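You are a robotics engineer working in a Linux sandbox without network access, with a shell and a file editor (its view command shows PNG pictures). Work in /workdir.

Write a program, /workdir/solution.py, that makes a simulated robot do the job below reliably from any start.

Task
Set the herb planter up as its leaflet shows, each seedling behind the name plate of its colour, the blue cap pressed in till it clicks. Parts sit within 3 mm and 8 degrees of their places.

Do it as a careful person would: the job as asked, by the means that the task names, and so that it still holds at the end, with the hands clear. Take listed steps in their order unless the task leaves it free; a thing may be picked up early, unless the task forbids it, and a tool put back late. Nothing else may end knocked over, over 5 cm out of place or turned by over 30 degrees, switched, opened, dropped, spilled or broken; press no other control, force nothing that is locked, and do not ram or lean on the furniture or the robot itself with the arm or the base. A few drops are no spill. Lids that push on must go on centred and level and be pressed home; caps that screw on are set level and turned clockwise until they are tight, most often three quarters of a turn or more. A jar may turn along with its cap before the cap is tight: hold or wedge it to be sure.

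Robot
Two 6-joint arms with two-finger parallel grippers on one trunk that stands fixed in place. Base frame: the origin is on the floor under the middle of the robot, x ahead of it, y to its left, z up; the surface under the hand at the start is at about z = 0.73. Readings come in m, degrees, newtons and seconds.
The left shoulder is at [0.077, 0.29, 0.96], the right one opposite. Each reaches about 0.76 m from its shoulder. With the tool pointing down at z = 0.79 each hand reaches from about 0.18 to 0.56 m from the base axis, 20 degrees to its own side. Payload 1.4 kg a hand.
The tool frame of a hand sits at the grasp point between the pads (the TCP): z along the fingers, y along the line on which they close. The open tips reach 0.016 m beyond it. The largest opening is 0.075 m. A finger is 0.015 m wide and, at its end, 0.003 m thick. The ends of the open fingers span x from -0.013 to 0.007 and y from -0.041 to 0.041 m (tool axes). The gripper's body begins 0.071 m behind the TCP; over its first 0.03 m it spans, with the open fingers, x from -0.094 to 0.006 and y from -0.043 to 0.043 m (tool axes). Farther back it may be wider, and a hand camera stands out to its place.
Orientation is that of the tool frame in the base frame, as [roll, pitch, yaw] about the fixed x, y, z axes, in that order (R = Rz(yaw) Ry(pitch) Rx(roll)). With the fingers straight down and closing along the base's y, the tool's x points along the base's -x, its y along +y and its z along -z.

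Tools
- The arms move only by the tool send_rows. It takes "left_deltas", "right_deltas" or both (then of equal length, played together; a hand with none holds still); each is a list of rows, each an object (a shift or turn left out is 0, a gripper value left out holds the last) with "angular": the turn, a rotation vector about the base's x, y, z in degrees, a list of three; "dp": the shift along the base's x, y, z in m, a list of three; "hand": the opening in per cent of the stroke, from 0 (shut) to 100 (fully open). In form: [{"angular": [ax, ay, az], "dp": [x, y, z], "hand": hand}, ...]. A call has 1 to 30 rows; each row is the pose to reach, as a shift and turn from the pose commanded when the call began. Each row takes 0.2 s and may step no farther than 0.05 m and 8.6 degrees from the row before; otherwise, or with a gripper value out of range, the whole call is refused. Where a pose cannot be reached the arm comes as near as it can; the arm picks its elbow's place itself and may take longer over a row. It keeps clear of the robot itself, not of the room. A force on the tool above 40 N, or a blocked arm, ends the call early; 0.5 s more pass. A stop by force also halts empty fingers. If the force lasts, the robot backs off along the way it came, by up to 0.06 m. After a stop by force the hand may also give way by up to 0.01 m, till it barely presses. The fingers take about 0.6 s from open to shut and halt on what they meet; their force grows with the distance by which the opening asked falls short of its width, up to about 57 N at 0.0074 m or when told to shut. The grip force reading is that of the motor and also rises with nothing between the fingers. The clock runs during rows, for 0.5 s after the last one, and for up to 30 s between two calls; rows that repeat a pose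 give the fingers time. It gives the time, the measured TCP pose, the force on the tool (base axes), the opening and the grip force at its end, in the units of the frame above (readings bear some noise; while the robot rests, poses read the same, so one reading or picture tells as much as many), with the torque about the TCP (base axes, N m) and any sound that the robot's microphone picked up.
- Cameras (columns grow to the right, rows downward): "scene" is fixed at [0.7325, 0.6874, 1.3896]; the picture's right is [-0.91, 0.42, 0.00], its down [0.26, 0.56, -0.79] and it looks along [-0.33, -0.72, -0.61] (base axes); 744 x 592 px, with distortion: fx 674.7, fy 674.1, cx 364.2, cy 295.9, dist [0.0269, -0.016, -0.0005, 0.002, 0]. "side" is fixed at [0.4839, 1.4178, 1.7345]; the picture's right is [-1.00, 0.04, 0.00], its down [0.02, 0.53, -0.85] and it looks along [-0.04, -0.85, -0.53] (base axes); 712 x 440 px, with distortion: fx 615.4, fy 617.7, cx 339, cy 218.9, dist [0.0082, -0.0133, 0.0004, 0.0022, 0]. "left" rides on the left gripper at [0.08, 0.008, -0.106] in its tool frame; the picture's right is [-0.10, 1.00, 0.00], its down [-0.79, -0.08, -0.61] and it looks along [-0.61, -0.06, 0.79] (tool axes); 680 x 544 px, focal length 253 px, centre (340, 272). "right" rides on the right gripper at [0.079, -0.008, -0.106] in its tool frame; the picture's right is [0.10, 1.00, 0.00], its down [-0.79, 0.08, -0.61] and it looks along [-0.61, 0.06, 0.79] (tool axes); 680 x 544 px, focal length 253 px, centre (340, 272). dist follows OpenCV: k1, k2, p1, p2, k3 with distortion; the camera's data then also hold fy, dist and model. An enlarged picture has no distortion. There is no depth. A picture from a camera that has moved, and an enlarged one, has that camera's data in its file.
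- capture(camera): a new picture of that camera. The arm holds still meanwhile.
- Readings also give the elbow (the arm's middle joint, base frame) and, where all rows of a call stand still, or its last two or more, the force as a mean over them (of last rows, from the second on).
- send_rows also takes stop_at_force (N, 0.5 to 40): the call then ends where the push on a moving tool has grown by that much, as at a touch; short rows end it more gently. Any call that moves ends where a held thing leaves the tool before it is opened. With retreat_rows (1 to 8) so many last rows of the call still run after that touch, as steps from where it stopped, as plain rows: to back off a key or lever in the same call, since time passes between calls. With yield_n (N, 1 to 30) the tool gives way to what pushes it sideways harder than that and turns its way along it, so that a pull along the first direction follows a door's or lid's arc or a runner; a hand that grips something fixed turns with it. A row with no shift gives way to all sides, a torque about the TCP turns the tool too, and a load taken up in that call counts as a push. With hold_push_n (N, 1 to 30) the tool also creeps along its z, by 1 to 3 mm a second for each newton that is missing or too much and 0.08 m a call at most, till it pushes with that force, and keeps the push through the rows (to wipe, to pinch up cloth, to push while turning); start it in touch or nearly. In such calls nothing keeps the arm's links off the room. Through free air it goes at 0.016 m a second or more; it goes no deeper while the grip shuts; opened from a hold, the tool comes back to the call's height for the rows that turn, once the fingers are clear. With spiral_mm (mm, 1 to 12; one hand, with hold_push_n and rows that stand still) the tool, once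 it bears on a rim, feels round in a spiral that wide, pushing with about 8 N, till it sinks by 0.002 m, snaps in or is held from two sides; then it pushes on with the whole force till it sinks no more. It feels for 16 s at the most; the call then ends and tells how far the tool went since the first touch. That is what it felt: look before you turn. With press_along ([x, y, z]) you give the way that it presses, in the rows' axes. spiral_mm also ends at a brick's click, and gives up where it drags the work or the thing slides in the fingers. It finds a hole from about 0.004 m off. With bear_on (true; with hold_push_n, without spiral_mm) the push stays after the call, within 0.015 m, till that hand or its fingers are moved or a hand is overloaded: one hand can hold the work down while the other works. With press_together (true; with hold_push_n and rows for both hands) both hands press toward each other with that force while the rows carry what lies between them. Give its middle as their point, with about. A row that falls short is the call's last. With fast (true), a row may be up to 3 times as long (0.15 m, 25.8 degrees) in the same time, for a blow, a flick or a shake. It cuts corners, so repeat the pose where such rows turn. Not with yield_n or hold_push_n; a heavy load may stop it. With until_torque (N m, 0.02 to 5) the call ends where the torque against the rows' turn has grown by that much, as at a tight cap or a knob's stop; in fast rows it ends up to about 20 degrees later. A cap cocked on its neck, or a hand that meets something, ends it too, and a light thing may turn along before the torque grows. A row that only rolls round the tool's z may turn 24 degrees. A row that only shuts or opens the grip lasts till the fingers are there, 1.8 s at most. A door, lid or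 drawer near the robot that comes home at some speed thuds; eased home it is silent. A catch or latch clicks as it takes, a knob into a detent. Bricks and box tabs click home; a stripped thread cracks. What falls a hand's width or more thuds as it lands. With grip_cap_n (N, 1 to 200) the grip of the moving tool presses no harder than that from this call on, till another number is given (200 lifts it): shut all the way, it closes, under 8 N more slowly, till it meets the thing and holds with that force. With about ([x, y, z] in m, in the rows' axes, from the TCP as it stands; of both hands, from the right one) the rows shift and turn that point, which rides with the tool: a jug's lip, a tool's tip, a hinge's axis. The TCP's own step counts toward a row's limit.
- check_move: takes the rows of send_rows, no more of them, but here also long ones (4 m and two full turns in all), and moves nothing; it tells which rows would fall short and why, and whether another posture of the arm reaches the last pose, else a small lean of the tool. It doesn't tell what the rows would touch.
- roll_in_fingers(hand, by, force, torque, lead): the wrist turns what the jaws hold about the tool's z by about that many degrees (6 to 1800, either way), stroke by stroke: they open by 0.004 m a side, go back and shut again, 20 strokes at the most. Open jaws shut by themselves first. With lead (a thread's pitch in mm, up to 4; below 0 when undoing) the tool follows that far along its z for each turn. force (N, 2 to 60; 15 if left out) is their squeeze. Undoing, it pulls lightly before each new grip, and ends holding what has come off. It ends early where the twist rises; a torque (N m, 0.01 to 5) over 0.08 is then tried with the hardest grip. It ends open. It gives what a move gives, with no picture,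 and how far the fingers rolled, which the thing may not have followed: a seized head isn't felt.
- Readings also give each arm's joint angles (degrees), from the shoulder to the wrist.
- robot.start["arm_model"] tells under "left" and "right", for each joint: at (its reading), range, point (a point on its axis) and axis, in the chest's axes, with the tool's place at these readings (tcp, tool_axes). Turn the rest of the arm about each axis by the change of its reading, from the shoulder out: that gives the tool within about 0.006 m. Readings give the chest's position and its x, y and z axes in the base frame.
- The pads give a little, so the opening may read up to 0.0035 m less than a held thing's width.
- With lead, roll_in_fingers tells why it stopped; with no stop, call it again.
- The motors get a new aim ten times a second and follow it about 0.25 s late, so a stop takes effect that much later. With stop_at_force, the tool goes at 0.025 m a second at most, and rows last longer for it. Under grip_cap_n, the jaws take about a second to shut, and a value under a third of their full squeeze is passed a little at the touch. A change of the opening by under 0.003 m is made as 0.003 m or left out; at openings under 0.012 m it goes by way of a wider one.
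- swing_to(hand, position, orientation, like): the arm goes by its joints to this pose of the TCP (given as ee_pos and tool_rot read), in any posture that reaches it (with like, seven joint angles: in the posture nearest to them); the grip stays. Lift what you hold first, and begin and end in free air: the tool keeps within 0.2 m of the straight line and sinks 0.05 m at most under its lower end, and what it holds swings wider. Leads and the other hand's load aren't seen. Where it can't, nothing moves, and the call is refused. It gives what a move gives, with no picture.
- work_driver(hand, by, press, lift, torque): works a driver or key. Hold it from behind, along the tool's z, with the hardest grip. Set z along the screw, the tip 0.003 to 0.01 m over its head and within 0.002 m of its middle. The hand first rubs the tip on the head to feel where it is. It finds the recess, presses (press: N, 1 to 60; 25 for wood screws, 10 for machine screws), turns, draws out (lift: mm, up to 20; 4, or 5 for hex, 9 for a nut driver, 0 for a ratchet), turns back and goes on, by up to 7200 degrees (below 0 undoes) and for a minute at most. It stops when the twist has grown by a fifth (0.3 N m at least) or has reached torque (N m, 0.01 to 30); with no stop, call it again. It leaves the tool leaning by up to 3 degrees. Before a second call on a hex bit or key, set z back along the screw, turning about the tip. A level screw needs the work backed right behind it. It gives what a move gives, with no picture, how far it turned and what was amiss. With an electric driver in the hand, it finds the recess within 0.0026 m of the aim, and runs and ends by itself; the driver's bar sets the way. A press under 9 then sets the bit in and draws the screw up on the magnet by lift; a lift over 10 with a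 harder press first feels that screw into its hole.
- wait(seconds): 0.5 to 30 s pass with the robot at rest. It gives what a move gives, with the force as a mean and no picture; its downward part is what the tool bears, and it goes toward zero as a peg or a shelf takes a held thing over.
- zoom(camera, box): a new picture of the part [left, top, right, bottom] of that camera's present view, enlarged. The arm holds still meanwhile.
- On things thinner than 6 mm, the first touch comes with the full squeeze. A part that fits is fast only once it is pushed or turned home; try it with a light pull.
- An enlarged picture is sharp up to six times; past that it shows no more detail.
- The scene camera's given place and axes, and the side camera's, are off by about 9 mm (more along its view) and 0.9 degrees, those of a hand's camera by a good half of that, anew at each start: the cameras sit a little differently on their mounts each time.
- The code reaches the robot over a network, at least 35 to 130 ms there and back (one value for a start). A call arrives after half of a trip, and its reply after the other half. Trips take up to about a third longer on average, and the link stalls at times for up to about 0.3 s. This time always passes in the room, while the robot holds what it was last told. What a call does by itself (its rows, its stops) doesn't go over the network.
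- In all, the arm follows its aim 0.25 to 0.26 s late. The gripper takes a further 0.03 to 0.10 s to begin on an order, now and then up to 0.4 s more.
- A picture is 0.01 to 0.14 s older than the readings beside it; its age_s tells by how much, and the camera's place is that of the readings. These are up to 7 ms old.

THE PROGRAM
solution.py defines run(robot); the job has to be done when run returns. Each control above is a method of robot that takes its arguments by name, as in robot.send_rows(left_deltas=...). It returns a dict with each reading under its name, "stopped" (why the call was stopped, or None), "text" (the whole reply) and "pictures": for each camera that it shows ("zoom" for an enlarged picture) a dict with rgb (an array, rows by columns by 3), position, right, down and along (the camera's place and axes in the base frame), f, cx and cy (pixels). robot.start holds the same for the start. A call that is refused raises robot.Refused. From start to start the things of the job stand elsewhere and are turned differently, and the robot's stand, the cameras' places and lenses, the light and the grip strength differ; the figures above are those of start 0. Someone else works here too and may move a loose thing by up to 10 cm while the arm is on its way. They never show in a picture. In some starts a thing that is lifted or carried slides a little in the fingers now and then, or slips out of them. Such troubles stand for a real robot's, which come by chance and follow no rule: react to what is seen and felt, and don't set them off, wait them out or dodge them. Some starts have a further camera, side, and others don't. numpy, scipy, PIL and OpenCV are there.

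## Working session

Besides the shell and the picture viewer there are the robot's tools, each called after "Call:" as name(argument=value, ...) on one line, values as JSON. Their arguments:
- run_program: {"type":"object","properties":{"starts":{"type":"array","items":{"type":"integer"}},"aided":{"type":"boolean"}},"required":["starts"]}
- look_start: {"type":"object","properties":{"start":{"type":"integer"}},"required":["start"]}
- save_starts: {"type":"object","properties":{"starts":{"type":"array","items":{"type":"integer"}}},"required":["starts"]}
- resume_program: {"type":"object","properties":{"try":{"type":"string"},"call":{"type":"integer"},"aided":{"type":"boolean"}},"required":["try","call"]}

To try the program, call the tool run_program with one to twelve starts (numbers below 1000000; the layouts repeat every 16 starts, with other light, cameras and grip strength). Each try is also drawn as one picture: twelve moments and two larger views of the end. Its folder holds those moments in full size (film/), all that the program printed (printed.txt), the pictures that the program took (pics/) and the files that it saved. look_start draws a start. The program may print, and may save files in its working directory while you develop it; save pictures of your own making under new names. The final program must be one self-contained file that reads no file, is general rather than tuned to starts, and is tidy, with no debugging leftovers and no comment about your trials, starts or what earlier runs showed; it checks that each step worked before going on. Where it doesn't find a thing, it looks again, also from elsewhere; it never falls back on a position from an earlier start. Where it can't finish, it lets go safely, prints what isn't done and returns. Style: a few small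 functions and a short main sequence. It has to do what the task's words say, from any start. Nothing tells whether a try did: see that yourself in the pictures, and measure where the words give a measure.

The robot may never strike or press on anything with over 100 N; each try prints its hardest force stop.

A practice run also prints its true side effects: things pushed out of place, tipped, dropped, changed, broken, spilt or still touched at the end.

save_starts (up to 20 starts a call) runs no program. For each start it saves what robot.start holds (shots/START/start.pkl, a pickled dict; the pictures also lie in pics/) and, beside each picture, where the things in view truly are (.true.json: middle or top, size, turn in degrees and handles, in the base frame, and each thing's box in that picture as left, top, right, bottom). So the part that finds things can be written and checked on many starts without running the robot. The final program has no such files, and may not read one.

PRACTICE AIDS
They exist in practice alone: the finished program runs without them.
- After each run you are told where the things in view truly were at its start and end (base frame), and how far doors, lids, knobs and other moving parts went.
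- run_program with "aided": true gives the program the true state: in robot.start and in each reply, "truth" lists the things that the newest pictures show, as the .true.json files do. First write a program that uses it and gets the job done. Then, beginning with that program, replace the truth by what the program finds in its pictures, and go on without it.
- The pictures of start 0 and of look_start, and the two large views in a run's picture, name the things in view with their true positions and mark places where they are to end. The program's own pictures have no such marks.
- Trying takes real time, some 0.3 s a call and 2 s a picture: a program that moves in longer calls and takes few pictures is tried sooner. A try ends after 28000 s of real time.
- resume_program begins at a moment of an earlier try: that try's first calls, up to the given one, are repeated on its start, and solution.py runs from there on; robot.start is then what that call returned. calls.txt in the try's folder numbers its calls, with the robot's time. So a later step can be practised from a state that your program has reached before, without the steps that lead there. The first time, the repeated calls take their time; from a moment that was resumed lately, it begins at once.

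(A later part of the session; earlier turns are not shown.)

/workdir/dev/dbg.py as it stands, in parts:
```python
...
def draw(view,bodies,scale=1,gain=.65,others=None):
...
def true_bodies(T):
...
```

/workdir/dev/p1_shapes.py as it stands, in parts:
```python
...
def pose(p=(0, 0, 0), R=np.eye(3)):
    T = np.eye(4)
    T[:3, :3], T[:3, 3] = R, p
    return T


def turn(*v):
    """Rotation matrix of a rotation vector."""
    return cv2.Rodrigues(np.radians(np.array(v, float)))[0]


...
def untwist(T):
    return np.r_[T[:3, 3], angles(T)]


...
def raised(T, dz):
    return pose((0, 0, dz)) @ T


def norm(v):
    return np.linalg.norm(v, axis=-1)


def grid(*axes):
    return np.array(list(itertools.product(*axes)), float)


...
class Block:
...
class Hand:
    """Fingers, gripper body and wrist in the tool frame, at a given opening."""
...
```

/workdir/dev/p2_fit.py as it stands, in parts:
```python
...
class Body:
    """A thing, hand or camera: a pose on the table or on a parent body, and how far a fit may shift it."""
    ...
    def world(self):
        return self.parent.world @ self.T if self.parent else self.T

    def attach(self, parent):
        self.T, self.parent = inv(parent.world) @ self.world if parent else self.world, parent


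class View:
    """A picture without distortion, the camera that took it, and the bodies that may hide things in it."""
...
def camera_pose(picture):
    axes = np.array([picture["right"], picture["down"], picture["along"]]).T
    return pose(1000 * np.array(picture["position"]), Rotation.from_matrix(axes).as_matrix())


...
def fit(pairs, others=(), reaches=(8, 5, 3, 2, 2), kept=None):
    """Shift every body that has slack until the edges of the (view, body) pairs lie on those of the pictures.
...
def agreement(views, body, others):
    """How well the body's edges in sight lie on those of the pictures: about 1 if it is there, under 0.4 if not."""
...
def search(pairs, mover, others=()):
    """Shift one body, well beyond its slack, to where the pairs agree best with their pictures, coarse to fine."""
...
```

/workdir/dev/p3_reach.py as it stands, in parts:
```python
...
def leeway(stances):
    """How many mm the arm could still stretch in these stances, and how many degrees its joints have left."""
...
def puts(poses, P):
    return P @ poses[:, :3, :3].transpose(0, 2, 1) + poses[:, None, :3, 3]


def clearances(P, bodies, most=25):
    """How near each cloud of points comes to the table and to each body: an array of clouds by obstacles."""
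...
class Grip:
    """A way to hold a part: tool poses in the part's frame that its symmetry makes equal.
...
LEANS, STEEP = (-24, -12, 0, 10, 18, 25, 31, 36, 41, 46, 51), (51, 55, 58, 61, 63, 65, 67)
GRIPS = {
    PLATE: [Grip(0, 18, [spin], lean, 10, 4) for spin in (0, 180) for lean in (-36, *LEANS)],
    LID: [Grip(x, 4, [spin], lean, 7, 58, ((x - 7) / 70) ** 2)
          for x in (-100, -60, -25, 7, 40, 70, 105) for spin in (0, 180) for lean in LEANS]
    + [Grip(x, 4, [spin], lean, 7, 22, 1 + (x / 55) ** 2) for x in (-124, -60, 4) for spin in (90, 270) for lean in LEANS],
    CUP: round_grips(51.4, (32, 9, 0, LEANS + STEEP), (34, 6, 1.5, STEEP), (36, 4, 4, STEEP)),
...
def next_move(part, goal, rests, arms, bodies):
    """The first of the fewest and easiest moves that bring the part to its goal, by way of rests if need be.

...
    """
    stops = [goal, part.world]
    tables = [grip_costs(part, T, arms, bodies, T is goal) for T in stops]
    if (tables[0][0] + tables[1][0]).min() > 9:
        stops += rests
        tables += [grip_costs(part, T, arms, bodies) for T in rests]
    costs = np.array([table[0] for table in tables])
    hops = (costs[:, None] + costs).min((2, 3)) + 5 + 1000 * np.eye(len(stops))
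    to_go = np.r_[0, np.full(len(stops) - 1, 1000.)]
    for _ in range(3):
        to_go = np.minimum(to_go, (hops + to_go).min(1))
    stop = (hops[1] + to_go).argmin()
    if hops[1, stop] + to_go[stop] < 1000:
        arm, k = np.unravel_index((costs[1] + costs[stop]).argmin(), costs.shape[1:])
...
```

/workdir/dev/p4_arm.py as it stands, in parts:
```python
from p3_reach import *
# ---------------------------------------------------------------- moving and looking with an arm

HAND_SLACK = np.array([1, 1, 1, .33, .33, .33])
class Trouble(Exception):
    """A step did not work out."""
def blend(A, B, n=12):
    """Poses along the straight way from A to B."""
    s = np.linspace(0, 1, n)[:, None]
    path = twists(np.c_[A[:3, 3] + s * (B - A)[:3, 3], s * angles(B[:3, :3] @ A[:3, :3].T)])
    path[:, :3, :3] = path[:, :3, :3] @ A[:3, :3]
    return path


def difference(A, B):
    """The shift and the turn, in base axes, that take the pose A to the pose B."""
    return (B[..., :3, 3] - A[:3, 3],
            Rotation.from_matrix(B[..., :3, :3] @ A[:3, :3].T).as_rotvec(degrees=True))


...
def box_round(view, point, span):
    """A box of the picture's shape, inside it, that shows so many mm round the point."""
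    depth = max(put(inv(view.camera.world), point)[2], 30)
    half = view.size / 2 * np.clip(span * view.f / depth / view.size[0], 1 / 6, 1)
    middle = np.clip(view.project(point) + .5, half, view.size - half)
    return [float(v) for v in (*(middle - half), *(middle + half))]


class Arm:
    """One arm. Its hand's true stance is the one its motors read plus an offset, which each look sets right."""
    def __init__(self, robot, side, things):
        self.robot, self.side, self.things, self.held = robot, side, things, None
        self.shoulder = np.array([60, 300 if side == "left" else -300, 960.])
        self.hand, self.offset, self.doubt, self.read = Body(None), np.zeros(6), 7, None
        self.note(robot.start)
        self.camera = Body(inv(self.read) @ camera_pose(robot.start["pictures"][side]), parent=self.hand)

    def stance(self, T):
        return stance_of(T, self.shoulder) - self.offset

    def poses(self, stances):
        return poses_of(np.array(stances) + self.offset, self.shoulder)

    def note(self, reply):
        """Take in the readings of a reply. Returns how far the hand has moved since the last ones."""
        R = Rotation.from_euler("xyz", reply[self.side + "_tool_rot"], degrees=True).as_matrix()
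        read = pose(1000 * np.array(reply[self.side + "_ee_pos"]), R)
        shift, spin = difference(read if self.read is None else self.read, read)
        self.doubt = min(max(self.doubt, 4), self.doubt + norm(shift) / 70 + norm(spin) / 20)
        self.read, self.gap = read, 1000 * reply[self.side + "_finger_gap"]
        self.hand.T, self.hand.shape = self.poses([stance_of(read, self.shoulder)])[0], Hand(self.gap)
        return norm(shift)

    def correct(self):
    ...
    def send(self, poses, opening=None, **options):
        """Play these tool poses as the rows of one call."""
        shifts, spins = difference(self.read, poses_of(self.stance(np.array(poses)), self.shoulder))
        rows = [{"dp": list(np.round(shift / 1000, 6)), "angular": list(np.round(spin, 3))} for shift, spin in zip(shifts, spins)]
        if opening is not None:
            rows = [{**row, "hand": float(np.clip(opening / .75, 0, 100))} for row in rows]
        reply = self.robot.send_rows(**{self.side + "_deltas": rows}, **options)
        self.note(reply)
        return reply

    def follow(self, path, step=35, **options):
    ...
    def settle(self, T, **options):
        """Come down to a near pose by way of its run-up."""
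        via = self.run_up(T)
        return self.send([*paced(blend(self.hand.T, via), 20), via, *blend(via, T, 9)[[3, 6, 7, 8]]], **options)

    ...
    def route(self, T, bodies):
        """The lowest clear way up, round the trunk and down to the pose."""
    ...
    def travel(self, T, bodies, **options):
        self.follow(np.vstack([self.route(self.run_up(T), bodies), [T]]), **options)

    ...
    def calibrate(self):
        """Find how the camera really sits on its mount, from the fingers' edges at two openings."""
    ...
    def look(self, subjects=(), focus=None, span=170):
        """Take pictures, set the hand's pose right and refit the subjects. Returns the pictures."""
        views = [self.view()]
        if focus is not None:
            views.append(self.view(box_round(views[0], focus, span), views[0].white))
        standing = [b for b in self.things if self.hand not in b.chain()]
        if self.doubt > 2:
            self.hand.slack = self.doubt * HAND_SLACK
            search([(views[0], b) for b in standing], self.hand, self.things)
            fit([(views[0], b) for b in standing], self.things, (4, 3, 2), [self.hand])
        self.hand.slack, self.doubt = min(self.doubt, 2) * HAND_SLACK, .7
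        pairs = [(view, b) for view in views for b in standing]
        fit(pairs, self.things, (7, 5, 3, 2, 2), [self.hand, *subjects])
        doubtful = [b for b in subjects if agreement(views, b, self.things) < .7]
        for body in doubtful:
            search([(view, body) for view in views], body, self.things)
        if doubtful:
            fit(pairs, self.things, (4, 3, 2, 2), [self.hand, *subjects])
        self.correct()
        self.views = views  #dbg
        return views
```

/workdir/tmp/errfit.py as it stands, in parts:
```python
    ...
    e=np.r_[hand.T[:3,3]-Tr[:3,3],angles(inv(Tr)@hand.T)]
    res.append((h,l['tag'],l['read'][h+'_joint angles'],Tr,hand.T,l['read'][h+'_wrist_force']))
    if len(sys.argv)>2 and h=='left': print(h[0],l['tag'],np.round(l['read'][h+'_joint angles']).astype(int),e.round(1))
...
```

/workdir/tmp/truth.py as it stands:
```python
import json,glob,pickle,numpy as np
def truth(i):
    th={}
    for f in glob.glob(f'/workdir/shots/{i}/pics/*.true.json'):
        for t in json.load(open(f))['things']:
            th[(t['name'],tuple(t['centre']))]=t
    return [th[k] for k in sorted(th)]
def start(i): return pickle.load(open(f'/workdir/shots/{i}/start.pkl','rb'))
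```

```bash
cd /workdir; cat > dev/p6_job.py <<'E'
from p5_find import *
# ---------------------------------------------------------------- picking and placing

TRUNK = Body(np.eye(4), Block((0, -420, 700), (175, 420, 880)))
DOWN = [0, 0, -1]
# For each kind of part: the squeeze (N), how deep it goes into its seat and its play there (mm).
SQUEEZE = {PLATE: 60, LID: 45, CAP: 60, STICK: 45, CUP: 25, POT: 25}
DEPTH = {PLATE: 10, LID: 8, CAP: 8, STICK: 54, CUP: 36.4, POT: 41}
PLAY = {PLATE: .6, LID: 1, CAP: .3, STICK: .7, CUP: 2, POT: 2.3}


def facing(T, part, hint):
    """Of the poses that the part's symmetry makes equal to T, the one nearest to the hint."""
    R = T[:3, :3].T @ hint[:3, :3]
    spin = np.degrees(np.arctan2(R[1, 0] - R[0, 1], R[0, 0] + R[1, 1]))
    return T @ pose(R=turn(0, 0, {LID: 0, PLATE: 180 * round(spin / 180)}.get(part.shape, spin)))


def misfit(part, T):
    """The shift and turn of the part from the pose T."""
    return untwist(inv(facing(T, part, part.world)) @ part.world)


def check_hold(arm, views):
    """Make sure that the part is still in the fingers, and measure anew how it sits there if it has slid."""
    part = arm.held
    if arm.gap < arm.held_gap * .5:
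        raise Trouble(f"the {part.name} slipped out of the fingers")
    if agreement(views, part, arm.things) < .85 * arm.held_fit:
        was = part.world.copy(), agreement(views, part, arm.things)  #dbg
        part.parent.slack = np.array([3, .5, 4, 2, 7, 2.])
        search([(view, part) for view in views], part.parent, arm.things)
        fit([(view, part) for view in views], arm.things, (4, 3, 2, 2), [part.parent])
        arm.held_fit = agreement(views, part, arm.things)
        log("slid", was[1], arm.held_fit, untwist(inv(was[0]) @ part.world))  #dbg
        if arm.held_fit < .5:
            raise Trouble(f"the {part.name} sits askew in the fingers")


def pick(arm, part, grip, G, bodies):
    arm.travel(raised(part.world @ G, 45), bodies, opening=grip.opening)
    planned = part.world
    for height in (12, 0, None):
        views = arm.look([part], (part.world @ G)[:3, 3])
        log("pick", height, agreement(views, part, arm.things), np.r_[difference(part.world @ G, arm.hand.T)], arm.offset)  #dbg
        if agreement(views, part, arm.things) < .55 or norm(misfit(part, planned)[:3]) > 12:
            raise Trouble(f"the {part.name} is not where it was")
        if height is not None:
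            arm.settle(raised(part.world @ G, height))
    if norm(difference(part.world @ G, arm.hand.T)[0]) > 2.5:
        arm.settle(part.world @ G)
    arm.fingers(0, grip_cap_n=SQUEEZE[part.shape])
    if not -5 < arm.gap - grip.width < 2 or arm.gap < 1.5:
        raise Trouble(f"the fingers missed the {part.name}")
    part.attach(Body(np.eye(4), parent=arm.hand, slack=(.2, 2, .2, 2, .3, 2)))
    part.slack, arm.held, arm.held_gap = np.zeros(6), part, arm.gap
    views = arm.look(focus=arm.hand.T[:3, 3])
    fit([(view, part) for view in views], arm.things, (12, 7, 4, 3, 2), [part.parent])
    arm.held_fit = agreement(views, part, arm.things)
    log("held", arm.gap, arm.held_fit, untwist(part.parent.T))  #dbg
    arm.move(raised(arm.hand.T, 45))


def holding(arm, T):
    """The tool pose that puts the held part at the pose T."""
    return T @ inv(arm.held.world) @ arm.hand.T


def hover(arm, target, holder, bodies, within):
    """Bring the held part to the pose that target() gives, by sight."""
    arm.travel(holding(arm, raised(target(), 20)), bodies)
    for attempt in range(4):
        views = arm.look([holder] if holder else [], target()[:3, 3], 140)
        check_hold(arm, views)
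        off = untwist(inv(target()) @ arm.held.world)
        log("hover", off, holder and agreement(views, holder, arm.things), agreement(views, arm.held, arm.things), arm.offset)  #dbg
        if holder and agreement(views, holder, arm.things) < .5:
            raise Trouble(f"the {holder.name} is not where it was")
        if attempt and norm(off[:2]) < within:
            break
        arm.settle(holding(arm, target()))


def press(arm, force, poses=None, **options):
    """Push the held part down with this force, going through the poses meanwhile."""
    reply = arm.send([arm.hand.T] * 6 if poses is None else poses, hold_push_n=force, press_along=DOWN, **options)
    log("press", force, options, misfit(arm.held, arm.goal()) if arm.held else "", reply[arm.side + "_wrist_force"], brief(reply))  #dbg
    return reply


def slot_in(arm, goal, holder, bodies):
    """A plate goes in by one corner first and is then wiped against that end of its slot."""
    tilts = [pose((-2.2 * s, 0, DEPTH[PLATE] + 4), turn(0, 6 * s, 0)) for s in (1, -1)]
    tilt = max(tilts, key=lambda T: leeway(arm.stance(holding(arm, goal() @ T)))[0])
    hover(arm, lambda: goal() @ tilt, holder, bodies, 1.2)
    wipe = blend(arm.hand.T, pose(-2.2 * tilt[0, 3] * goal()[:3, 0]) @ arm.hand.T, 6)
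    press(arm, 3, wipe[[0, 0, 0, 1, 2, 3, 4, 5, 5, 5, 5]])
    if misfit(arm.held, goal())[2] > 5.5:
        press(arm, 5, spiral_mm=4)
    return misfit(arm.held, goal())[2] < 5.5


def feel_in(arm, goal, holder, bodies):
    """A part with little play is let down lightly; if it stays on the rim, it feels round for its seat."""
    depth = DEPTH[arm.held.shape]
    hover(arm, lambda: raised(goal(), depth + 3), holder, bodies, .9)
    press(arm, 2, [arm.hand.T] * 4)
    if misfit(arm.held, goal())[2] > depth - 4:
        press(arm, 6, spiral_mm=4)
    if arm.held.shape is CAP:
        press(arm, 30)
    return misfit(arm.held, goal())[2] < depth - 4


def lower(arm, goal, holder):
    """Let the held part down onto its place, or until the fingers are about to touch what is there."""
    T, fingers = holding(arm, goal()), Hand(arm.gap + 12).fingers
    near = [b for b in arm.things if b is not arm.held]
    heights = np.arange(0, 20.)
    room = clearances(puts(np.array([raised(T, dz) for dz in heights]), fingers), near).min(1)
    T = raised(T, heights[np.argmax(room > 2)])
    if T[2, 3] < arm.hand.T[2, 3] - 2:
        arm.move(T, 8)
    log("lower", heights[np.argmax(room > 2)], np.r_[difference(T, arm.hand.T)])  #dbg
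    return arm.hand.T[2, 3] < T[2, 3] + 3.5


def let_go(arm, T, holder):
    """Open the fingers and draw the hand up. The part is then taken to lie at the pose T on the holder."""
    part, arm.held = arm.held, None
    arm.fingers(arm.gap + 12)
    part.T, part.parent = T, None
    part.attach(holder)
    arm.move(raised(arm.hand.T, 45))


def place(arm, T, holder, bodies, final):
    """Put the held part at the pose T, in its seat on the holder or at a rest."""
    part, seat = arm.held, inv(holder.world) @ T if holder else T
    goal = (lambda: holder.world @ seat) if holder else (lambda: seat)
    arm.goal = goal  #dbg
    if final and PLAY[part.shape] < 2:
        way_in = slot_in if part.shape is PLATE else feel_in
        for _ in range(3):
            if way_in(arm, goal, holder, bodies):
                break
            arm.move(raised(arm.hand.T, 15))
        else:
            raise Trouble(f"the {part.name} does not go in")
    else:
        hover(arm, lambda: raised(goal(), DEPTH[part.shape] + 5 if final else 12), holder, bodies, 2)
    if not lower(arm, goal, holder):
        raise Trouble(f"the {part.name} is caught on something")
    let_go(arm, goal(), holder)
    play = PLAY[part.shape] if final else 3
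    part.slack = np.array([play, play, 3, 4, 4, 1]) if final else ON_TABLE
    views = arm.look([part, holder] if holder else [part], part.world[:3, 3])
    log("placed", agreement(views, part, arm.things), misfit(part, goal()))  #dbg
    if agreement(views, part, arm.things) < .55:
        raise Trouble(f"the {part.name} is not where it was put")


class Job:
    def __init__(self, robot):
        self.robot, self.things = robot, []
        self.arms = [Arm(robot, side, self.things) for side in ("left", "right")]

    def bodies(self, arm=None):
        return self.things + [TRUNK] + [other.hand for other in self.arms if arm and other is not arm]

    def park(self, arm):
        T = arm.poses([(np.sign(arm.shoulder[1]) * 25, 260, 235, 170, 0, 0)])[0]
        if norm(difference(T, arm.hand.T)[0]) > 30:
            arm.travel(T, self.bodies(arm))

    def rests(self, part):
        """Free poses where the part may be put down for a new grip, each with what it then lies on."""
        if part.shape is LID:
            return [(self.trough.world @ pose((0, 0, 54), turn(0, 0, spin)), self.trough)
                    for spin in (180, 60, 90, 120, 240, 270, 300)]
        if part.shape in (PLATE, STICK):
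            return []
        others = [b for b in self.things if b is not part]
        hull = cv2.convexHull(np.float32([b.world[:2, 3] for b in self.things]))
        spots = np.array([p for p in grid(range(230, 640, 25), range(-350, 351, 25), [TABLE])
                          if cv2.pointPolygonTest(hull, tuple(p[:2]), False) > 0])
        room = clearances(spots[:, None] + grid([0], [0], (10, 40)), others, 90)[:, 1:].min(1)
        found = []
        for k in np.argsort(-room):
            if room[k] > 48 and all(norm(T[:3, 3] - spots[k]) > 70 for T, _ in found):
                found.append((pose(spots[k]), None))
        return found[:8]

    def install(self, part, holder, seat):
        for _ in range(4):
            goal = holder.world @ seat
            off = misfit(part, goal)
            if norm(off[:3]) < 2.8 and norm(off[3:]) < 5:
                return True
            rests = self.rests(part)
            move = next_move(part, goal, [T for T, _ in rests], self.arms, self.bodies())
            if not move:
                raise Trouble(f"the {part.name} is out of reach")
            arm, grip, G, stop, G_end = move
            log(part.name, arm.side, "final" if stop is goal else "rest", "width", grip.width, arm.stance(part.world @ G), arm.stance(stop @ G_end))  #dbg
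            self.park(self.arms[arm is self.arms[0]])
            on = holder if stop is goal else next(b for T, b in rests if T is stop)
            end = stop @ G_end @ inv(G)
            pick(arm, part, grip, G, self.bodies(arm))
            place(arm, end, on, self.bodies(arm), stop is goal)
E
python3 - <<'E'
s=open('/workdir/dev/p3_reach.py').read()
s=s.replace("Returns the arm, the grip, the tool pose in the part's frame and where the part goes; or None.","Returns the arm, the grip, the tool pose in the part's frame, where the part goes and the tool pose there; or None.")
s=s.replace("        return arms[arm], GRIPS[part.shape][k], GRIPS[part.shape][k].poses[tables[1][1][arm, k]], stops[stop], to_go[1]",
"        grip = GRIPS[part.shape][k]\n        return arms[arm], grip, grip.poses[tables[1][1][arm, k]], stops[stop], grip.poses[tables[stop][1][arm, k]]")
s=s.replace("[Grip(0, 18, [spin], lean, 10, 4) for spin in (0, 180) for lean in (-36, *LEANS)]","[Grip(0, 18, [0, 180], lean, 10, 4) for lean in (-36, *LEANS)]")
open('/workdir/dev/p3_reach.py','w').write(s)
s=open('/workdir/dev/p4_arm.py').read()
s=s.replace("from p3_reach import *\n","from p3_reach import *\nfrom devlog import *  #dbg\n")
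s=s.replace("        self.note(reply)\n        return reply","        self.note(reply)\n        odd(reply, options)  #dbg\n        return reply")
s=s.replace("        self.views = views  #dbg\n","        snap(self, views)  #dbg\n")
open('/workdir/dev/p4_arm.py','w').write(s)
E
cat > dev/devlog.py <<'E'
import sys,numpy as np,cv2,time
np.set_printoptions(suppress=True,precision=1,linewidth=200)
_N=[0]; _F=[None]; T0=time.time()
def fmt(v): return f'{v:.2f}' if isinstance(v,(float,np.floating)) else str(v)
def log(*a):
    if _F[0] is None: _F[0]=open('log.txt','w')
    print(f'[{_N[0]} {time.time()-T0:.0f}s]',*map(fmt,a),file=_F[0],flush=True)
def brief(r):
    keep=[l for l in r['text'].split('\n') if not any(k in l for k in ('_ee_pos','_tool_rot','joint angles','_elbow','chest','_torque','clock','finger_gap','grasp_force','wrist_force','mean force'))]
    return ' | '.join(keep)[:300]
def odd(r,options):
    if 'hold_push_n' not in options and (r['stopped'] or brief(r)): log('  !',r['stopped'],brief(r),[k for k in r if 'sound' in k])
def snap(arm,views):
    import dbg
    _N[0]+=1
    cv2.imwrite(f'o{_N[0]:03d}.jpg',np.hstack([dbg.draw(v,arm.things,others=arm.things) for v in views]))
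E
cat > dev/p5_find.py <<'E'
from p4_arm import *
ON_TABLE = np.array([2, 2, 0, 0, 0, 1.5])
E
cat > dev/lab.py <<'E'
import sys,os,pickle,time
sys.path.insert(0,'/workdir/tmp')
from p6_job import *
import dbg
def truth_things(start=None):
    from truth import truth
    if start is None: start=int(os.getcwd().split('start')[-1].split('_')[0])
    B=dbg.true_bodies(truth(start%16))
    for b in list(B):
        if b.shape is STICK: B.append(Body(raised(b.T,-6),STAND,name='stand'))
    for b in B: b.slack=ON_TABLE*(1,1,1,1,1,not isinstance(b.shape,Lathe))
    return B
def shot(robot,cam,point,span,tag):
    p=robot.capture(camera=cam)['pictures'][cam]; z=robot.zoom(camera=cam,box=box_round(View(p),np.array(point,float),span))['pictures']['zoom']
    cv2.imwrite(f'{tag}_{cam}.png',(255*(z['rgb'][:,:,::-1]/255.)**.65).astype(np.uint8)); return z
E
cat > dev/exp.py <<'E'
from lab import *
import traceback
def run(robot):
    job=Job(robot); job.things+=truth_things(); B=job.things; by={b.name:b for b in B}; trough=job.trough=by['planter trough']; lid=by['planter lid']
    for a in job.arms: a.calibrate()
    for a,s in zip(job.arms,(1,-1)):
        a.travel(pose((345,s*290,1030),turn(0,0,-s*45)@turn(0,180-36,0)),job.bodies(a)); a.look(); log(a.side,a.offset)
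    herbs=('basil','chives','thyme'); cups=[b for b in B if b.shape is CUP]
    steps=[(by[h+' name plate'],trough,pose((x,SLOT_Y,FLOOR_Z))) for h,x in zip(herbs,CUP_X)]+[(lid,trough,pose((0,0,54))),(by['filler cap'],lid,pose((CAP_X,0,8))),(by['dipstick'],lid,pose((STICK_X,0,16-53.8)))]
    steps+=[(c,lid,pose((x,0,16-36.4))) for c,x in zip(cups,CUP_X)]+[(by[h+' seedling'],c,pose((0,0,3))) for h,c in zip(herbs,cups)]
    for st in steps:
        try: log('=== done',st[0].name,job.install(*st))
        except Trouble as e:
            log('TROUBLE',e); print('TROUBLE',e); break
E
```

```text
(no output)
```

Call:
run_program(starts=[11,9,12])

```text
start 11: the program crashed; ended at 2 s after 2 calls; force stops 0; side effects: none; picture: runs/017_start11/film.png
truly, at the start (base frame, m): planter lid middle [0.58, 0.218, 0.738], turned 149.0 degrees; growing cup middle [0.206, 0.146, 0.752], turned 152.0 degrees; basil seedling middle [0.633, -0.059, 0.772], turned 84.0 degrees; basil name plate middle [0.423, -0.07, 0.754], turned -61.0 degrees; growing cup middle [0.238, 0.258, 0.752], turned -168.0 degrees; chives seedling middle [0.713, -0.024, 0.772], turned -72.0 degrees; chives name plate middle [0.349, 0.061, 0.754], turned -61.0 degrees; growing cup middle [0.341, 0.271, 0.752], turned -46.0 degrees; thyme seedling middle [0.602, -0.116, 0.772], turned -37.0 degrees; thyme name plate middle [0.386, -0.004, 0.754], turned -61.0 degrees; dipstick middle [0.492, -0.112, 0.77], turned -50.0 degrees; filler cap middle [0.555, -0.161, 0.74], turned -23.0 degrees; lemon jar middle [0.212, 0.361, 0.753], turned -45.0 degrees; plum jar middle [0.152, 0.301, 0.753], turned -63.0 degrees; fig jar middle [0.272, 0.421, 0.753], turned -27.0 degrees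; planter trough middle [0.485, 0.075, 0.761], turned -45.0 degrees
truly, at the end (base frame, m): planter lid middle [0.58, 0.218, 0.738], turned 149.0 degrees; growing cup middle [0.206, 0.146, 0.752], turned 152.0 degrees; basil seedling middle [0.633, -0.059, 0.772], turned 84.0 degrees; basil name plate middle [0.423, -0.07, 0.754], turned -61.0 degrees; growing cup middle [0.238, 0.258, 0.752], turned -168.0 degrees; chives seedling middle [0.713, -0.024, 0.772], turned -72.0 degrees; chives name plate middle [0.349, 0.061, 0.754], turned -61.0 degrees; growing cup middle [0.341, 0.271, 0.752], turned -46.0 degrees; thyme seedling middle [0.602, -0.116, 0.772], turned -37.0 degrees; thyme name plate middle [0.386, -0.004, 0.754], turned -61.0 degrees; dipstick middle [0.492, -0.112, 0.77], turned -50.0 degrees; filler cap middle [0.555, -0.161, 0.74], turned -23.0 degrees; lemon jar middle [0.212, 0.361, 0.753], turned -45.0 degrees; plum jar middle [0.152, 0.301, 0.753], turned -63.0 degrees; fig jar middle [0.272, 0.421, 0.753], turned -27.0 degrees; planter trough middle [0.485, 0.075, 0.761], turned -45.0 degrees
Traceback (most recent call last):
  File "/workdir/dev/exp.py", line 5, in run
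    for a in job.arms: a.calibrate()
                       ~~~~~~~~~~~^^
  File "/workdir/dev/p4_arm.py", line 144, in calibrate
    view = self.view([240., 190., 440., 350.])
  File "/workdir/dev/p4_arm.py", line 134, in view
    if self.note(reply) < .35:
       ~~~~~~~~~^^^^^^^
  File "/workdir/dev/p4_arm.py", line 63, in note
    R = Rotation.from_euler("xyz", reply[self.side + "_tool_rot"], degrees=True).as_matrix()
                                   ~~~~~^^^^^^^^^^^^^^^^^^^^^^^^^
KeyError: 'left_tool_rot'

start 9: the program crashed; ended at 1 s after 2 calls; force stops 0; side effects: none; picture: runs/017_start9/film.png
truly, at the start (base frame, m): planter lid middle [0.41, 0.261, 0.738], turned 147.0 degrees; growing cup middle [0.194, 0.147, 0.752], turned 62.0 degrees; basil seedling middle [0.618, 0.026, 0.772], turned -58.0 degrees; basil name plate middle [0.341, -0.053, 0.754], turned -57.0 degrees; growing cup middle [0.299, 0.171, 0.752], turned 60.0 degrees; chives seedling middle [0.636, -0.061, 0.772], turned 16.0 degrees; chives name plate middle [0.259, 0.072, 0.754], turned -57.0 degrees; growing cup middle [0.576, 0.119, 0.752], turned 78.0 degrees; thyme seedling middle [0.584, -0.152, 0.772], turned -33.0 degrees; thyme name plate middle [0.3, 0.01, 0.754], turned -57.0 degrees; dipstick middle [0.437, -0.14, 0.77], turned -71.0 degrees; filler cap middle [0.5, -0.203, 0.74], turned -25.0 degrees; planter trough middle [0.45, 0.04, 0.761], turned -45.0 degrees; lemon jar middle [0.177, 0.325, 0.753], turned -45.0 degrees; fig jar middle [0.237, 0.385, 0.753], turned -27.0 degrees; label rack middle [0.3, 0.01, 0.738], turned -57.0 degrees
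truly, at the end (base frame, m): planter lid middle [0.41, 0.261, 0.738], turned 147.0 degrees; growing cup middle [0.194, 0.147, 0.752], turned 62.0 degrees; basil seedling middle [0.618, 0.026, 0.772], turned -58.0 degrees; basil name plate middle [0.341, -0.053, 0.754], turned -57.0 degrees; growing cup middle [0.299, 0.171, 0.752], turned 60.0 degrees; chives seedling middle [0.636, -0.061, 0.772], turned 16.0 degrees; chives name plate middle [0.259, 0.072, 0.754], turned -57.0 degrees; growing cup middle [0.576, 0.119, 0.752], turned 78.0 degrees; thyme seedling middle [0.584, -0.152, 0.772], turned -33.0 degrees; thyme name plate middle [0.3, 0.01, 0.754], turned -57.0 degrees; dipstick middle [0.437, -0.14, 0.77], turned -71.0 degrees; filler cap middle [0.5, -0.203, 0.74], turned -25.0 degrees; planter trough middle [0.45, 0.04, 0.761], turned -45.0 degrees; lemon jar middle [0.177, 0.325, 0.753], turned -45.0 degrees; fig jar middle [0.237, 0.385, 0.753], turned -27.0 degrees; label rack middle [0.3, 0.01, 0.738], turned -57.0 degrees
Traceback (most recent call last):
  File "/workdir/dev/exp.py", line 5, in run
    for a in job.arms: a.calibrate()
                       ~~~~~~~~~~~^^
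  File "/workdir/dev/p4_arm.py", line 144, in calibrate
    view = self.view([240., 190., 440., 350.])
  File "/workdir/dev/p4_arm.py", line 134, in view
    if self.note(reply) < .35:
       ~~~~~~~~~^^^^^^^
  File "/workdir/dev/p4_arm.py", line 63, in note
    R = Rotation.from_euler("xyz", reply[self.side + "_tool_rot"], degrees=True).as_matrix()
                                   ~~~~~^^^^^^^^^^^^^^^^^^^^^^^^^
KeyError: 'left_tool_rot'

start 12: the program crashed; ended at 2 s after 2 calls; force stops 0; side effects: none; picture: runs/017_start12/film.png
truly, at the start (base frame, m): planter lid middle [0.467, 0.259, 0.738], turned 118.0 degrees; growing cup middle [0.199, 0.132, 0.752], turned -124.0 degrees; basil seedling middle [0.614, 0.033, 0.772], turned -35.0 degrees; basil name plate middle [0.338, -0.07, 0.754], turned -52.0 degrees; growing cup middle [0.314, 0.182, 0.752], turned 150.0 degrees; chives seedling middle [0.62, -0.09, 0.772], turned -170.0 degrees; chives name plate middle [0.246, 0.048, 0.754], turned -52.0 degrees; growing cup middle [0.267, 0.296, 0.752], turned -50.0 degrees; thyme seedling middle [0.56, -0.12, 0.772], turned -174.0 degrees; thyme name plate middle [0.292, -0.011, 0.754], turned -52.0 degrees; dipstick middle [0.458, -0.105, 0.77], turned -69.0 degrees; filler cap middle [0.485, -0.167, 0.74], turned -36.0 degrees; lemon jar middle [0.177, 0.325, 0.753], turned -45.0 degrees; fig jar middle [0.237, 0.385, 0.753], turned -27.0 degrees; plum jar middle [0.117, 0.265, 0.753], turned -63.0 degrees; planter trough middle [0.45, 0.04, 0.761], turned -45.0 degrees
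truly, at the end (base frame, m): planter lid middle [0.467, 0.259, 0.738], turned 118.0 degrees; growing cup middle [0.199, 0.132, 0.752], turned -124.0 degrees; basil seedling middle [0.614, 0.033, 0.772], turned -35.0 degrees; basil name plate middle [0.338, -0.07, 0.754], turned -52.0 degrees; growing cup middle [0.314, 0.182, 0.752], turned 150.0 degrees; chives seedling middle [0.62, -0.09, 0.772], turned -170.0 degrees; chives name plate middle [0.246, 0.048, 0.754], turned -52.0 degrees; growing cup middle [0.267, 0.296, 0.752], turned -50.0 degrees; thyme seedling middle [0.56, -0.12, 0.772], turned -174.0 degrees; thyme name plate middle [0.292, -0.011, 0.754], turned -52.0 degrees; dipstick middle [0.458, -0.105, 0.77], turned -69.0 degrees; filler cap middle [0.485, -0.167, 0.74], turned -36.0 degrees; lemon jar middle [0.177, 0.325, 0.753], turned -45.0 degrees; fig jar middle [0.237, 0.385, 0.753], turned -27.0 degrees; plum jar middle [0.117, 0.265, 0.753], turned -63.0 degrees; planter trough middle [0.45, 0.04, 0.761], turned -45.0 degrees
Traceback (most recent call last):
  File "/workdir/dev/exp.py", line 5, in run
    for a in job.arms: a.calibrate()
                       ~~~~~~~~~~~^^
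  File "/workdir/dev/p4_arm.py", line 144, in calibrate
    view = self.view([240., 190., 440., 350.])
  File "/workdir/dev/p4_arm.py", line 134, in view
    if self.note(reply) < .35:
       ~~~~~~~~~^^^^^^^
  File "/workdir/dev/p4_arm.py", line 63, in note
    R = Rotation.from_euler("xyz", reply[self.side + "_tool_rot"], degrees=True).as_matrix()
                                   ~~~~~^^^^^^^^^^^^^^^^^^^^^^^^^
KeyError: 'left_tool_rot'
```

```bash
cd /workdir; python3 - <<'E'
s=open('/workdir/dev/p4_arm.py').read()
s=s.replace('''            if self.note(reply) < .35:
                break
            self.note(self.robot.wait(seconds=1))
        return View(reply["pictures"]["zoom" if box else self.side], self.camera, [self.hand], white)''','''            picture = reply["pictures"]["zoom" if box else self.side]
            if norm(difference(self.read @ self.mount, camera_pose(picture))[0]) < .7:
                break
            log("moving", difference(self.read @ self.mount, camera_pose(picture)))  #dbg
            self.note(self.robot.wait(seconds=1))
        return View(picture, self.camera, [self.hand], white)''')
s=s.replace('''        self.camera = Body(inv(self.read) @ camera_pose(robot.start["pictures"][side]), parent=self.hand)''','''        self.mount = inv(self.read) @ camera_pose(robot.start["pictures"][side])
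        self.camera = Body(self.mount, parent=self.hand)''')
s=s.replace('''        """Take in the readings of a reply. Returns how far the hand has moved since the last ones."""''','''        """Take in the readings of a reply."""''').replace("        return norm(shift)\n","")
open('/workdir/dev/p4_arm.py','w').write(s)
E
cat > tmp/t_plan2.py <<'E'
import sys,time; sys.path[:0]=['/workdir/dev','/workdir/tmp']
from lab import *
from truth import start
class R: pass
r=R(); r.start=start(11); job=Job(r); job.things+=truth_things(11); by={b.name:b for b in job.things}; trough=job.trough=by['planter trough']
for part,seat in((by['basil name plate'],pose((-92,SLOT_Y,8))),(by['planter lid'],pose((0,0,54))),(by['filler cap'],pose((86,0,62)))):
    t=time.time(); rests=job.rests(part); m=next_move(part,trough.world@seat,[T for T,_ in rests],job.arms,job.bodies()); print(len(rests),m[0].side,time.time()-t)
    p=m[0].route(raised(part.world@m[2],45),job.bodies(m[0])); print(p.shape,time.time()-t,misfit(part,trough.world@seat))
E
python3 tmp/t_plan2.py
```

```text
0 left 0.06580615043640137
(53, 4, 4) 0.0683283805847168 [ 150.7 -106.4   -2.     0.     0.   -16. ]
7 left 0.5220136642456055
(53, 4, 4) 0.5248384475708008 [ -33.9  154.3  -54.    -0.    -0.  -166. ]
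4 right 0.07017254829406738
(53, 4, 4) 0.07274103164672852 [  71.7 -170.7  -62.     0.     0.    -0. ]
```

Call:
run_program(starts=[11])

```text
start 11: the program ran to its end; ended at 195 s after 146 calls; force stops 0; side effects: hb name2 is still touched; picture: runs/018_start11/film.png
truly, at the start (base frame, m): planter lid middle [0.58, 0.218, 0.738], turned 149.0 degrees; growing cup middle [0.206, 0.146, 0.752], turned 152.0 degrees; basil seedling middle [0.633, -0.059, 0.772], turned 84.0 degrees; basil name plate middle [0.423, -0.07, 0.754], turned -61.0 degrees; growing cup middle [0.238, 0.258, 0.752], turned -168.0 degrees; chives seedling middle [0.713, -0.024, 0.772], turned -72.0 degrees; chives name plate middle [0.349, 0.061, 0.754], turned -61.0 degrees; growing cup middle [0.341, 0.271, 0.752], turned -46.0 degrees; thyme seedling middle [0.602, -0.116, 0.772], turned -37.0 degrees; thyme name plate middle [0.386, -0.004, 0.754], turned -61.0 degrees; dipstick middle [0.492, -0.112, 0.77], turned -50.0 degrees; filler cap middle [0.555, -0.161, 0.74], turned -23.0 degrees; lemon jar middle [0.212, 0.361, 0.753], turned -45.0 degrees; plum jar middle [0.152, 0.301, 0.753], turned -63.0 degrees; fig jar middle [0.272, 0.421, 0.753], turned -27.0 degrees; planter trough middle [0.485, 0.075, 0.761], turned -45.0 degrees
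truly, at the end (base frame, m): planter lid middle [0.58, 0.218, 0.738], turned 149.0 degrees; growing cup middle [0.206, 0.146, 0.752], turned 152.0 degrees; basil seedling middle [0.633, -0.059, 0.772], turned 84.0 degrees; basil name plate middle [0.391, 0.112, 0.756], turned -45.0 degrees; growing cup middle [0.238, 0.258, 0.752], turned -168.0 degrees; chives seedling middle [0.713, -0.024, 0.772], turned -72.0 degrees; chives name plate middle [0.437, 0.066, 0.756], turned -45.0 degrees; growing cup middle [0.341, 0.271, 0.752], turned -46.0 degrees; thyme seedling middle [0.602, -0.116, 0.772], turned -37.0 degrees; thyme name plate middle [0.472, 0.033, 0.766], turned -42.0 degrees; dipstick middle [0.492, -0.112, 0.77], turned -50.0 degrees; filler cap middle [0.555, -0.161, 0.74], turned -23.0 degrees; planter trough middle [0.485, 0.075, 0.761], turned -45.0 degrees; label rack middle [0.387, -0.004, 0.738], turned -60.0 degrees; dipstick block middle [0.492, -0.112, 0.744], turned -50.0 degrees; planter leaflet middle [0.783, 0.316, 0.863], turned -45.0 degrees
TROUBLE the thyme name plate is caught on something
```

```bash
cd /workdir; cut -c1-210 runs/018_start11/log.txt
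```

```text
[0 2s]   ! None left joints allow a turn about the tool's z of: [140.0, -110.0] []
[0 4s]   ! None left joints allow a turn about the tool's z of: [140.0, -110.0] []
[0 6s]   ! None right joints allow a turn about the tool's z of: [150.0, -90.0] []
[0 8s]   ! None right joints allow a turn about the tool's z of: [150.0, -90.0] []
[0 14s]   ! None left joints allow a turn about the tool's z of: [70.0, -180.0] []
[1 16s] left [-1.3  6.2 -0.9  1.8 -2.3 -0.6]
[1 20s]   ! None right joints allow a turn about the tool's z of: [180.0, -70.0] []
[1 22s] moving (array([ 1.1, -0.9, -0.8]), array([ 0. , -0.2,  0.1]))
[1 24s] moving (array([ 0.2, -0.9, -0.6]), array([0., 0., 0.]))
[1 26s] moving (array([ 0.2, -0.8, -0.5]), array([0., 0., 0.]))
[1 29s] moving (array([ 0.2, -0.9, -0.6]), array([0.1, 0. , 0. ]))
[1 32s] moving (array([ 0.3, -0.9, -0.6]), array([0.1, 0. , 0. ]))
[2 34s] right [ 1.4 -2.7  2.4  0.1  2.6  0.1]
[2 34s] basil name plate left final width 4 [-43.9 500.6 -16.1 160.8   7.1  15.7] [-27.8 363.6 -14.1 160.8   7.1  15.8]
[2 39s]   ! None right joints allow a turn about the tool's z of: [120.0, -120.0] []
[2 43s]   ! None left joints allow a turn about the tool's z of: [100.0, -140.0] []
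[3 45s] pick 12 0.94 [ 9.1  7.  46.2 -0.1  0.  -1.5] [ 0.2  6.9 -4.   2.7 -1.7  0.8]
[3 49s]   ! None left joints allow a turn about the tool's z of: [100.0, -130.0] []
[4 51s] pick 0 0.96 [ 1.3  3.6 11.4  0.1  0.3 -0.1] [ 0.2  7.5 -3.5  2.9 -1.6  0.9]
[4 54s]   ! None left joints allow a turn about the tool's z of: [100.0, -130.0] []
[4 55s] moving (array([-0.2,  0.6,  0.4]), array([0. , 0.1, 0. ]))
[4 57s] moving (array([-0.5,  0.4,  0.6]), array([-0.1,  0. ,  0.1]))
[4 60s] moving (array([-0.4,  0.4,  0.6]), array([-0. ,  0.1,  0.1]))
[4 62s] moving (array([-0.4,  0.3,  0.6]), array([-0. ,  0.1,  0.1]))
[5 66s] pick None 0.95 [-1.  -0.4 -0.6  0.2 -0.2  0.1] [ 0.3  7.3 -3.7  2.8 -1.6  1. ]
[5 68s]   ! None left joints allow a turn about the tool's z of: [100.0, -130.0] []
[6 70s] held 2.90 0.84 [ 0.  -0.3  0.  -0.3 -0.  -0.1]
[6 74s]   ! None left joints allow a turn about the tool's z of: [100.0, -130.0] []
[6 77s]   ! None left joints allow a turn about the tool's z of: [100.0, -140.0] []
[7 80s] hover [ 2.8 -1.3 24.8  0.2 -0.2  0.5] 1.07 0.93 [-0.3  7.4 -4.   1.9 -2.1  0.2]
[7 83s]   ! None left joints allow a turn about the tool's z of: [100.0, -140.0] []
[8 86s] hover [ 0.9 -1.5 -1.  -0.3 -0.3 -0.3] 0.99 0.83 [-0.2  7.5 -4.1  2.1 -1.9  0.4]
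[8 89s]   ! None left joints allow a turn about the tool's z of: [100.0, -140.0] []
[9 91s] hover [ 0.4  0.6  1.3 -0.2 -0.   0.1] 1.00 0.83 [-0.1  7.2 -3.8  2.  -1.7  0.5]
[9 96s] press 3 {} [ 0.   1.5  3.5 -0.  -6.5  0.5] [-0.3, -0.6, 2.8] left joints allow a turn about the tool's z of: [100.0, -140.0]
[9 100s]   ! None left joints allow a turn about the tool's z of: [100.0, -140.0] []
[9 100s] lower 0.00 [ 0.2 -0.8 -0.3 -0.5 -0.5 -0.2]
[9 102s]   ! None left joints allow a turn about the tool's z of: [100.0, -140.0] []
[9 103s]   ! None left joints allow a turn about the tool's z of: [100.0, -140.0] []
[9 105s] moving (array([-0.6, -0. ,  0.4]), array([0. , 0.1, 0. ]))
[10 108s] placed 1.04 [ 0.1  0.1 -0.5  0.1  0.9 -0.2]
[10 108s] === done basil name plate True
[10 108s] chives name plate left final width 4 [-41.5 408.2 -19.1 177.7   2.   18.8] [-32.7 477.3 -17.1 177.7   2.   11.6]
[10 111s]   ! None left joints allow a turn about the tool's z of: [100.0, -140.0] []
[11 113s] pick 12 1.03 [ 1.8  3.8 50.3 -1.1  0.4 -0.5] [ 0.5  5.9 -2.6  2.3 -1.5  1.2]
[11 115s]   ! None left joints allow a turn about the tool's z of: [100.0, -140.0] []
[12 117s] pick 0 0.98 [-1.5 -0.3 12.   0.4  0.   0.3] [ 0.4  5.3 -2.5  2.2 -1.5  1.2]
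[12 119s]   ! None left joints allow a turn about the tool's z of: [100.0, -140.0] []
[13 120s] pick None 0.99 [-0.1  0.3  1.  -0.1 -0.  -0.5] [ 0.4  5.  -2.3  2.2 -1.5  1.2]
[13 122s]   ! None left joints allow a turn about the tool's z of: [100.0, -140.0] []
[14 124s] held 3.20 0.99 [ 0.1 -0.1  0.   0.3 -0.   0.4]
[14 128s]   ! None left joints allow a turn about the tool's z of: [100.0, -140.0] []
[14 133s]   ! None left joints allow a turn about the tool's z of: [110.0, -130.0] []
[15 136s] hover [ 2.4 -2.3 23.2  0.4  0.1 -0.2] 1.20 0.95 [-0.   5.8 -3.8  2.2 -1.9  0.5]
[15 141s]   ! None left joints allow a turn about the tool's z of: [110.0, -130.0] []
[16 143s] hover [ 1.4  0.5  0.  -0.3 -0.5  0. ] 1.15 0.92 [ 0.1  5.4 -3.3  1.9 -1.8  0.6]
[16 146s]   ! None left joints allow a turn about the tool's z of: [110.0, -130.0] []
[17 148s] hover [-0.3 -0.2 -0.2  0.   0.   0.2] 1.13 0.94 [ 0.1  5.5 -3.4  1.9 -1.7  0.6]
[17 153s] press 3 {} [ 1.3  0.4  1.7  0.2 -6.8  0.3] [5.3, -4.0, 6.1] left joints allow a turn about the tool's z of: [110.0, -130.0]
[17 153s] lower 0.00 [-1.7  2.   1.3 -4.6 -4.9  0.3]
[17 156s]   ! None left joints allow a turn about the tool's z of: [110.0, -130.0] []
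[17 158s]   ! None left joints allow a turn about the tool's z of: [110.0, -130.0] []
[17 158s] moving (array([-0.5,  0.4,  0.4]), array([0.1, 0.1, 0. ]))
[18 162s] placed 1.05 [ 0.1 -0.3 -0.6 -0.8  1.   0.2]
[18 162s] === done chives name plate True
[18 162s] thyme name plate left final width 4 [-43.5 452.6 -12.7 168.3   4.8  16.6] [-33.7 512.3 -10.7 168.    3.8  10.6]
[18 164s]   ! None left joints allow a turn about the tool's z of: [100.0, -140.0] []
[19 166s] pick 12 1.01 [-0.3  2.  47.7 -0.1  0.9 -0.6] [ 0.4  6.1 -4.5  2.4 -1.2  1.1]
[19 169s]   ! None left joints allow a turn about the tool's z of: [100.0, -140.0] []
[20 172s] pick 0 0.96 [ 1.3 -0.  17.4 -0.2 -0.4 -0. ] [ 0.3  5.3 -3.2  2.2 -1.4  1. ]
[20 174s]   ! None left joints allow a turn about the tool's z of: [100.0, -140.0] []
[21 176s] pick None 0.99 [-0.   0.8 -0.1  0.  -0.2  0.1] [ 0.4  4.8 -2.9  2.2 -1.3  0.9]
[21 178s]   ! None left joints allow a turn about the tool's z of: [100.0, -140.0] []
[22 180s] held 3.20 1.04 [-0.1  0.7 -0.1 -0.6  0.1 -0.7]
[22 184s]   ! None left joints allow a turn about the tool's z of: [100.0, -140.0] []
[22 187s]   ! None left joints allow a turn about the tool's z of: [110.0, -130.0] []
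[22 189s] moving (array([-0.7, -0. , -1.1]), array([0. , 0.2, 0.3]))
[23 193s] slid 0.87 0.90 [ 5.7 -1.9  1.8 -0.9 -8.  -3.4]
[23 193s] hover [ 9.9 -3.  25.6 -0.3 -7.8 -4.3] 1.08 0.90 [ 0.   7.6 -3.6  2.1 -1.8  0.9]
[23 197s]   ! None left joints allow a turn about the tool's z of: [110.0, -130.0] []
[24 200s] hover [ 2.1 -1.3 -1.5 -0.4 -0.   0.4] 1.06 0.87 [ 0.1  7.8 -4.5  2.2 -1.7  0.8]
[24 204s]   ! None left joints allow a turn about the tool's z of: [110.0, -130.0] []
[24 205s] moving (array([-0.6,  0.5,  0.1]), array([-0. ,  0.1,  0.1]))
[25 210s] hover [ 1.  -0.2  0.   0.2 -0.2 -0.2] 1.02 0.82 [ 0.   7.3 -4.5  2.2 -1.7  0.7]
[25 218s] press 3 {} [ 1.  -0.5 10.1  0.2 -6.5 -0. ] [5.0, -4.1, 5.9] left joints allow a turn about the tool's z of: [110.0, -130.0]
[25 258s] press 5 {'spiral_mm': 4} [ 1.7 -2.1  9.8  1.9 -6.1  0.4] [-1.3, 3.3, 5.1] left joints allow a turn about the tool's z of: [110.0, -130.0] | the left tool went since the first touch: [0.0002, -0.0009, 
[25 262s]   ! None left joints allow a turn about the tool's z of: [110.0, -130.0] []
[25 266s]   ! None left joints allow a turn about the tool's z of: [110.0, -130.0] []
[26 268s] hover [ 0.2 -2.6 24.1 -0.3  0.1 -0.2] 1.12 0.87 [-0.1  6.1 -4.2  2.1 -2.   0.7]
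[26 272s]   ! None left joints allow a turn about the tool's z of: [110.0, -130.0] []
[27 274s] hover [ 1.5 -1.1  1.3 -0.9 -0.4 -0.2] 1.10 0.86 [ 0.   6.  -4.4  2.  -1.8  0.7]
[27 278s]   ! None left joints allow a turn about the tool's z of: [110.0, -130.0] []
[28 280s] hover [-0.3  1.   0.5  0.2  0.1 -0.1] 1.06 0.85 [ 0.1  6.1 -4.4  2.1 -1.8  0.7]
[28 285s] press 3 {} [ 1.5  1.3 10.3  0.3 -6.6  0.2] [5.8, -3.9, 5.8] left joints allow a turn about the tool's z of: [110.0, -130.0]
[28 320s] press 5 {'spiral_mm': 4} [ 1.9 -0.1  9.7  2.1 -6.4  1. ] [6.3, -2.4, 8.8] left joints allow a turn about the tool's z of: [110.0, -130.0] | the left tool went since the first touch: [0.0, -0.001, 0.0]
[28 323s]   ! None left joints allow a turn about the tool's z of: [110.0, -130.0] []
[28 327s]   ! None left joints allow a turn about the tool's z of: [110.0, -130.0] []
[29 329s] hover [ 1.8 -2.6 26.  -0.6  0.4 -0.9] 1.05 0.86 [-0.   5.8 -4.3  2.1 -2.   0.6]
[29 333s]   ! None left joints allow a turn about the tool's z of: [110.0, -130.0] []
[30 335s] hover [ 1.5  0.   0.1 -0.4 -0.2 -0.1] 1.05 0.81 [ 0.1  5.6 -4.2  2.1 -1.7  0.7]
[30 338s]   ! None left joints allow a turn about the tool's z of: [110.0, -130.0] []
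[31 340s] slid 0.76 0.75 [ 4.8 -0.1 -5.7  0.2 -3.3 -0.2]
[31 340s] hover [ 4.3  0.4 -4.9  0.2 -3.3 -0.1] 0.93 0.75 [ 0.   5.5 -3.9  2.  -1.8  0.7]
[31 346s]   ! None left joints allow a turn about the tool's z of: [110.0, -130.0] []
[32 348s] hover [-1.4 -1.  -4.  -0.2  0.  -0. ] 1.01 0.85 [ 0.1  5.3 -4.4  2.  -1.8  0.7]
[32 354s]   ! None left joints allow a turn about the tool's z of: [110.0, -130.0] []
[32 360s] press 3 {} [-1.2  0.1  5.8  0.3 -6.2  0.3] [-4.1, 3.1, 3.1] left joints allow a turn about the tool's z of: [110.0, -130.0]
[32 388s] press 5 {'spiral_mm': 4} [-0.2 -0.1  4.8  1.3 -7.4  1.1] [-0.8, 2.0, 6.1] left joints allow a turn about the tool's z of: [110.0, -130.0] | the left tool went since the first touch: [0.0002, -0.0008, 
[32 391s]   ! None left joints allow a turn about the tool's z of: [110.0, 0.0] []
[32 391s] lower 0.00 [ 15.8 -11.4  21.4  -3.5  -5.2  -0.3]
[32 391s] TROUBLE the thyme name plate is caught on something
```

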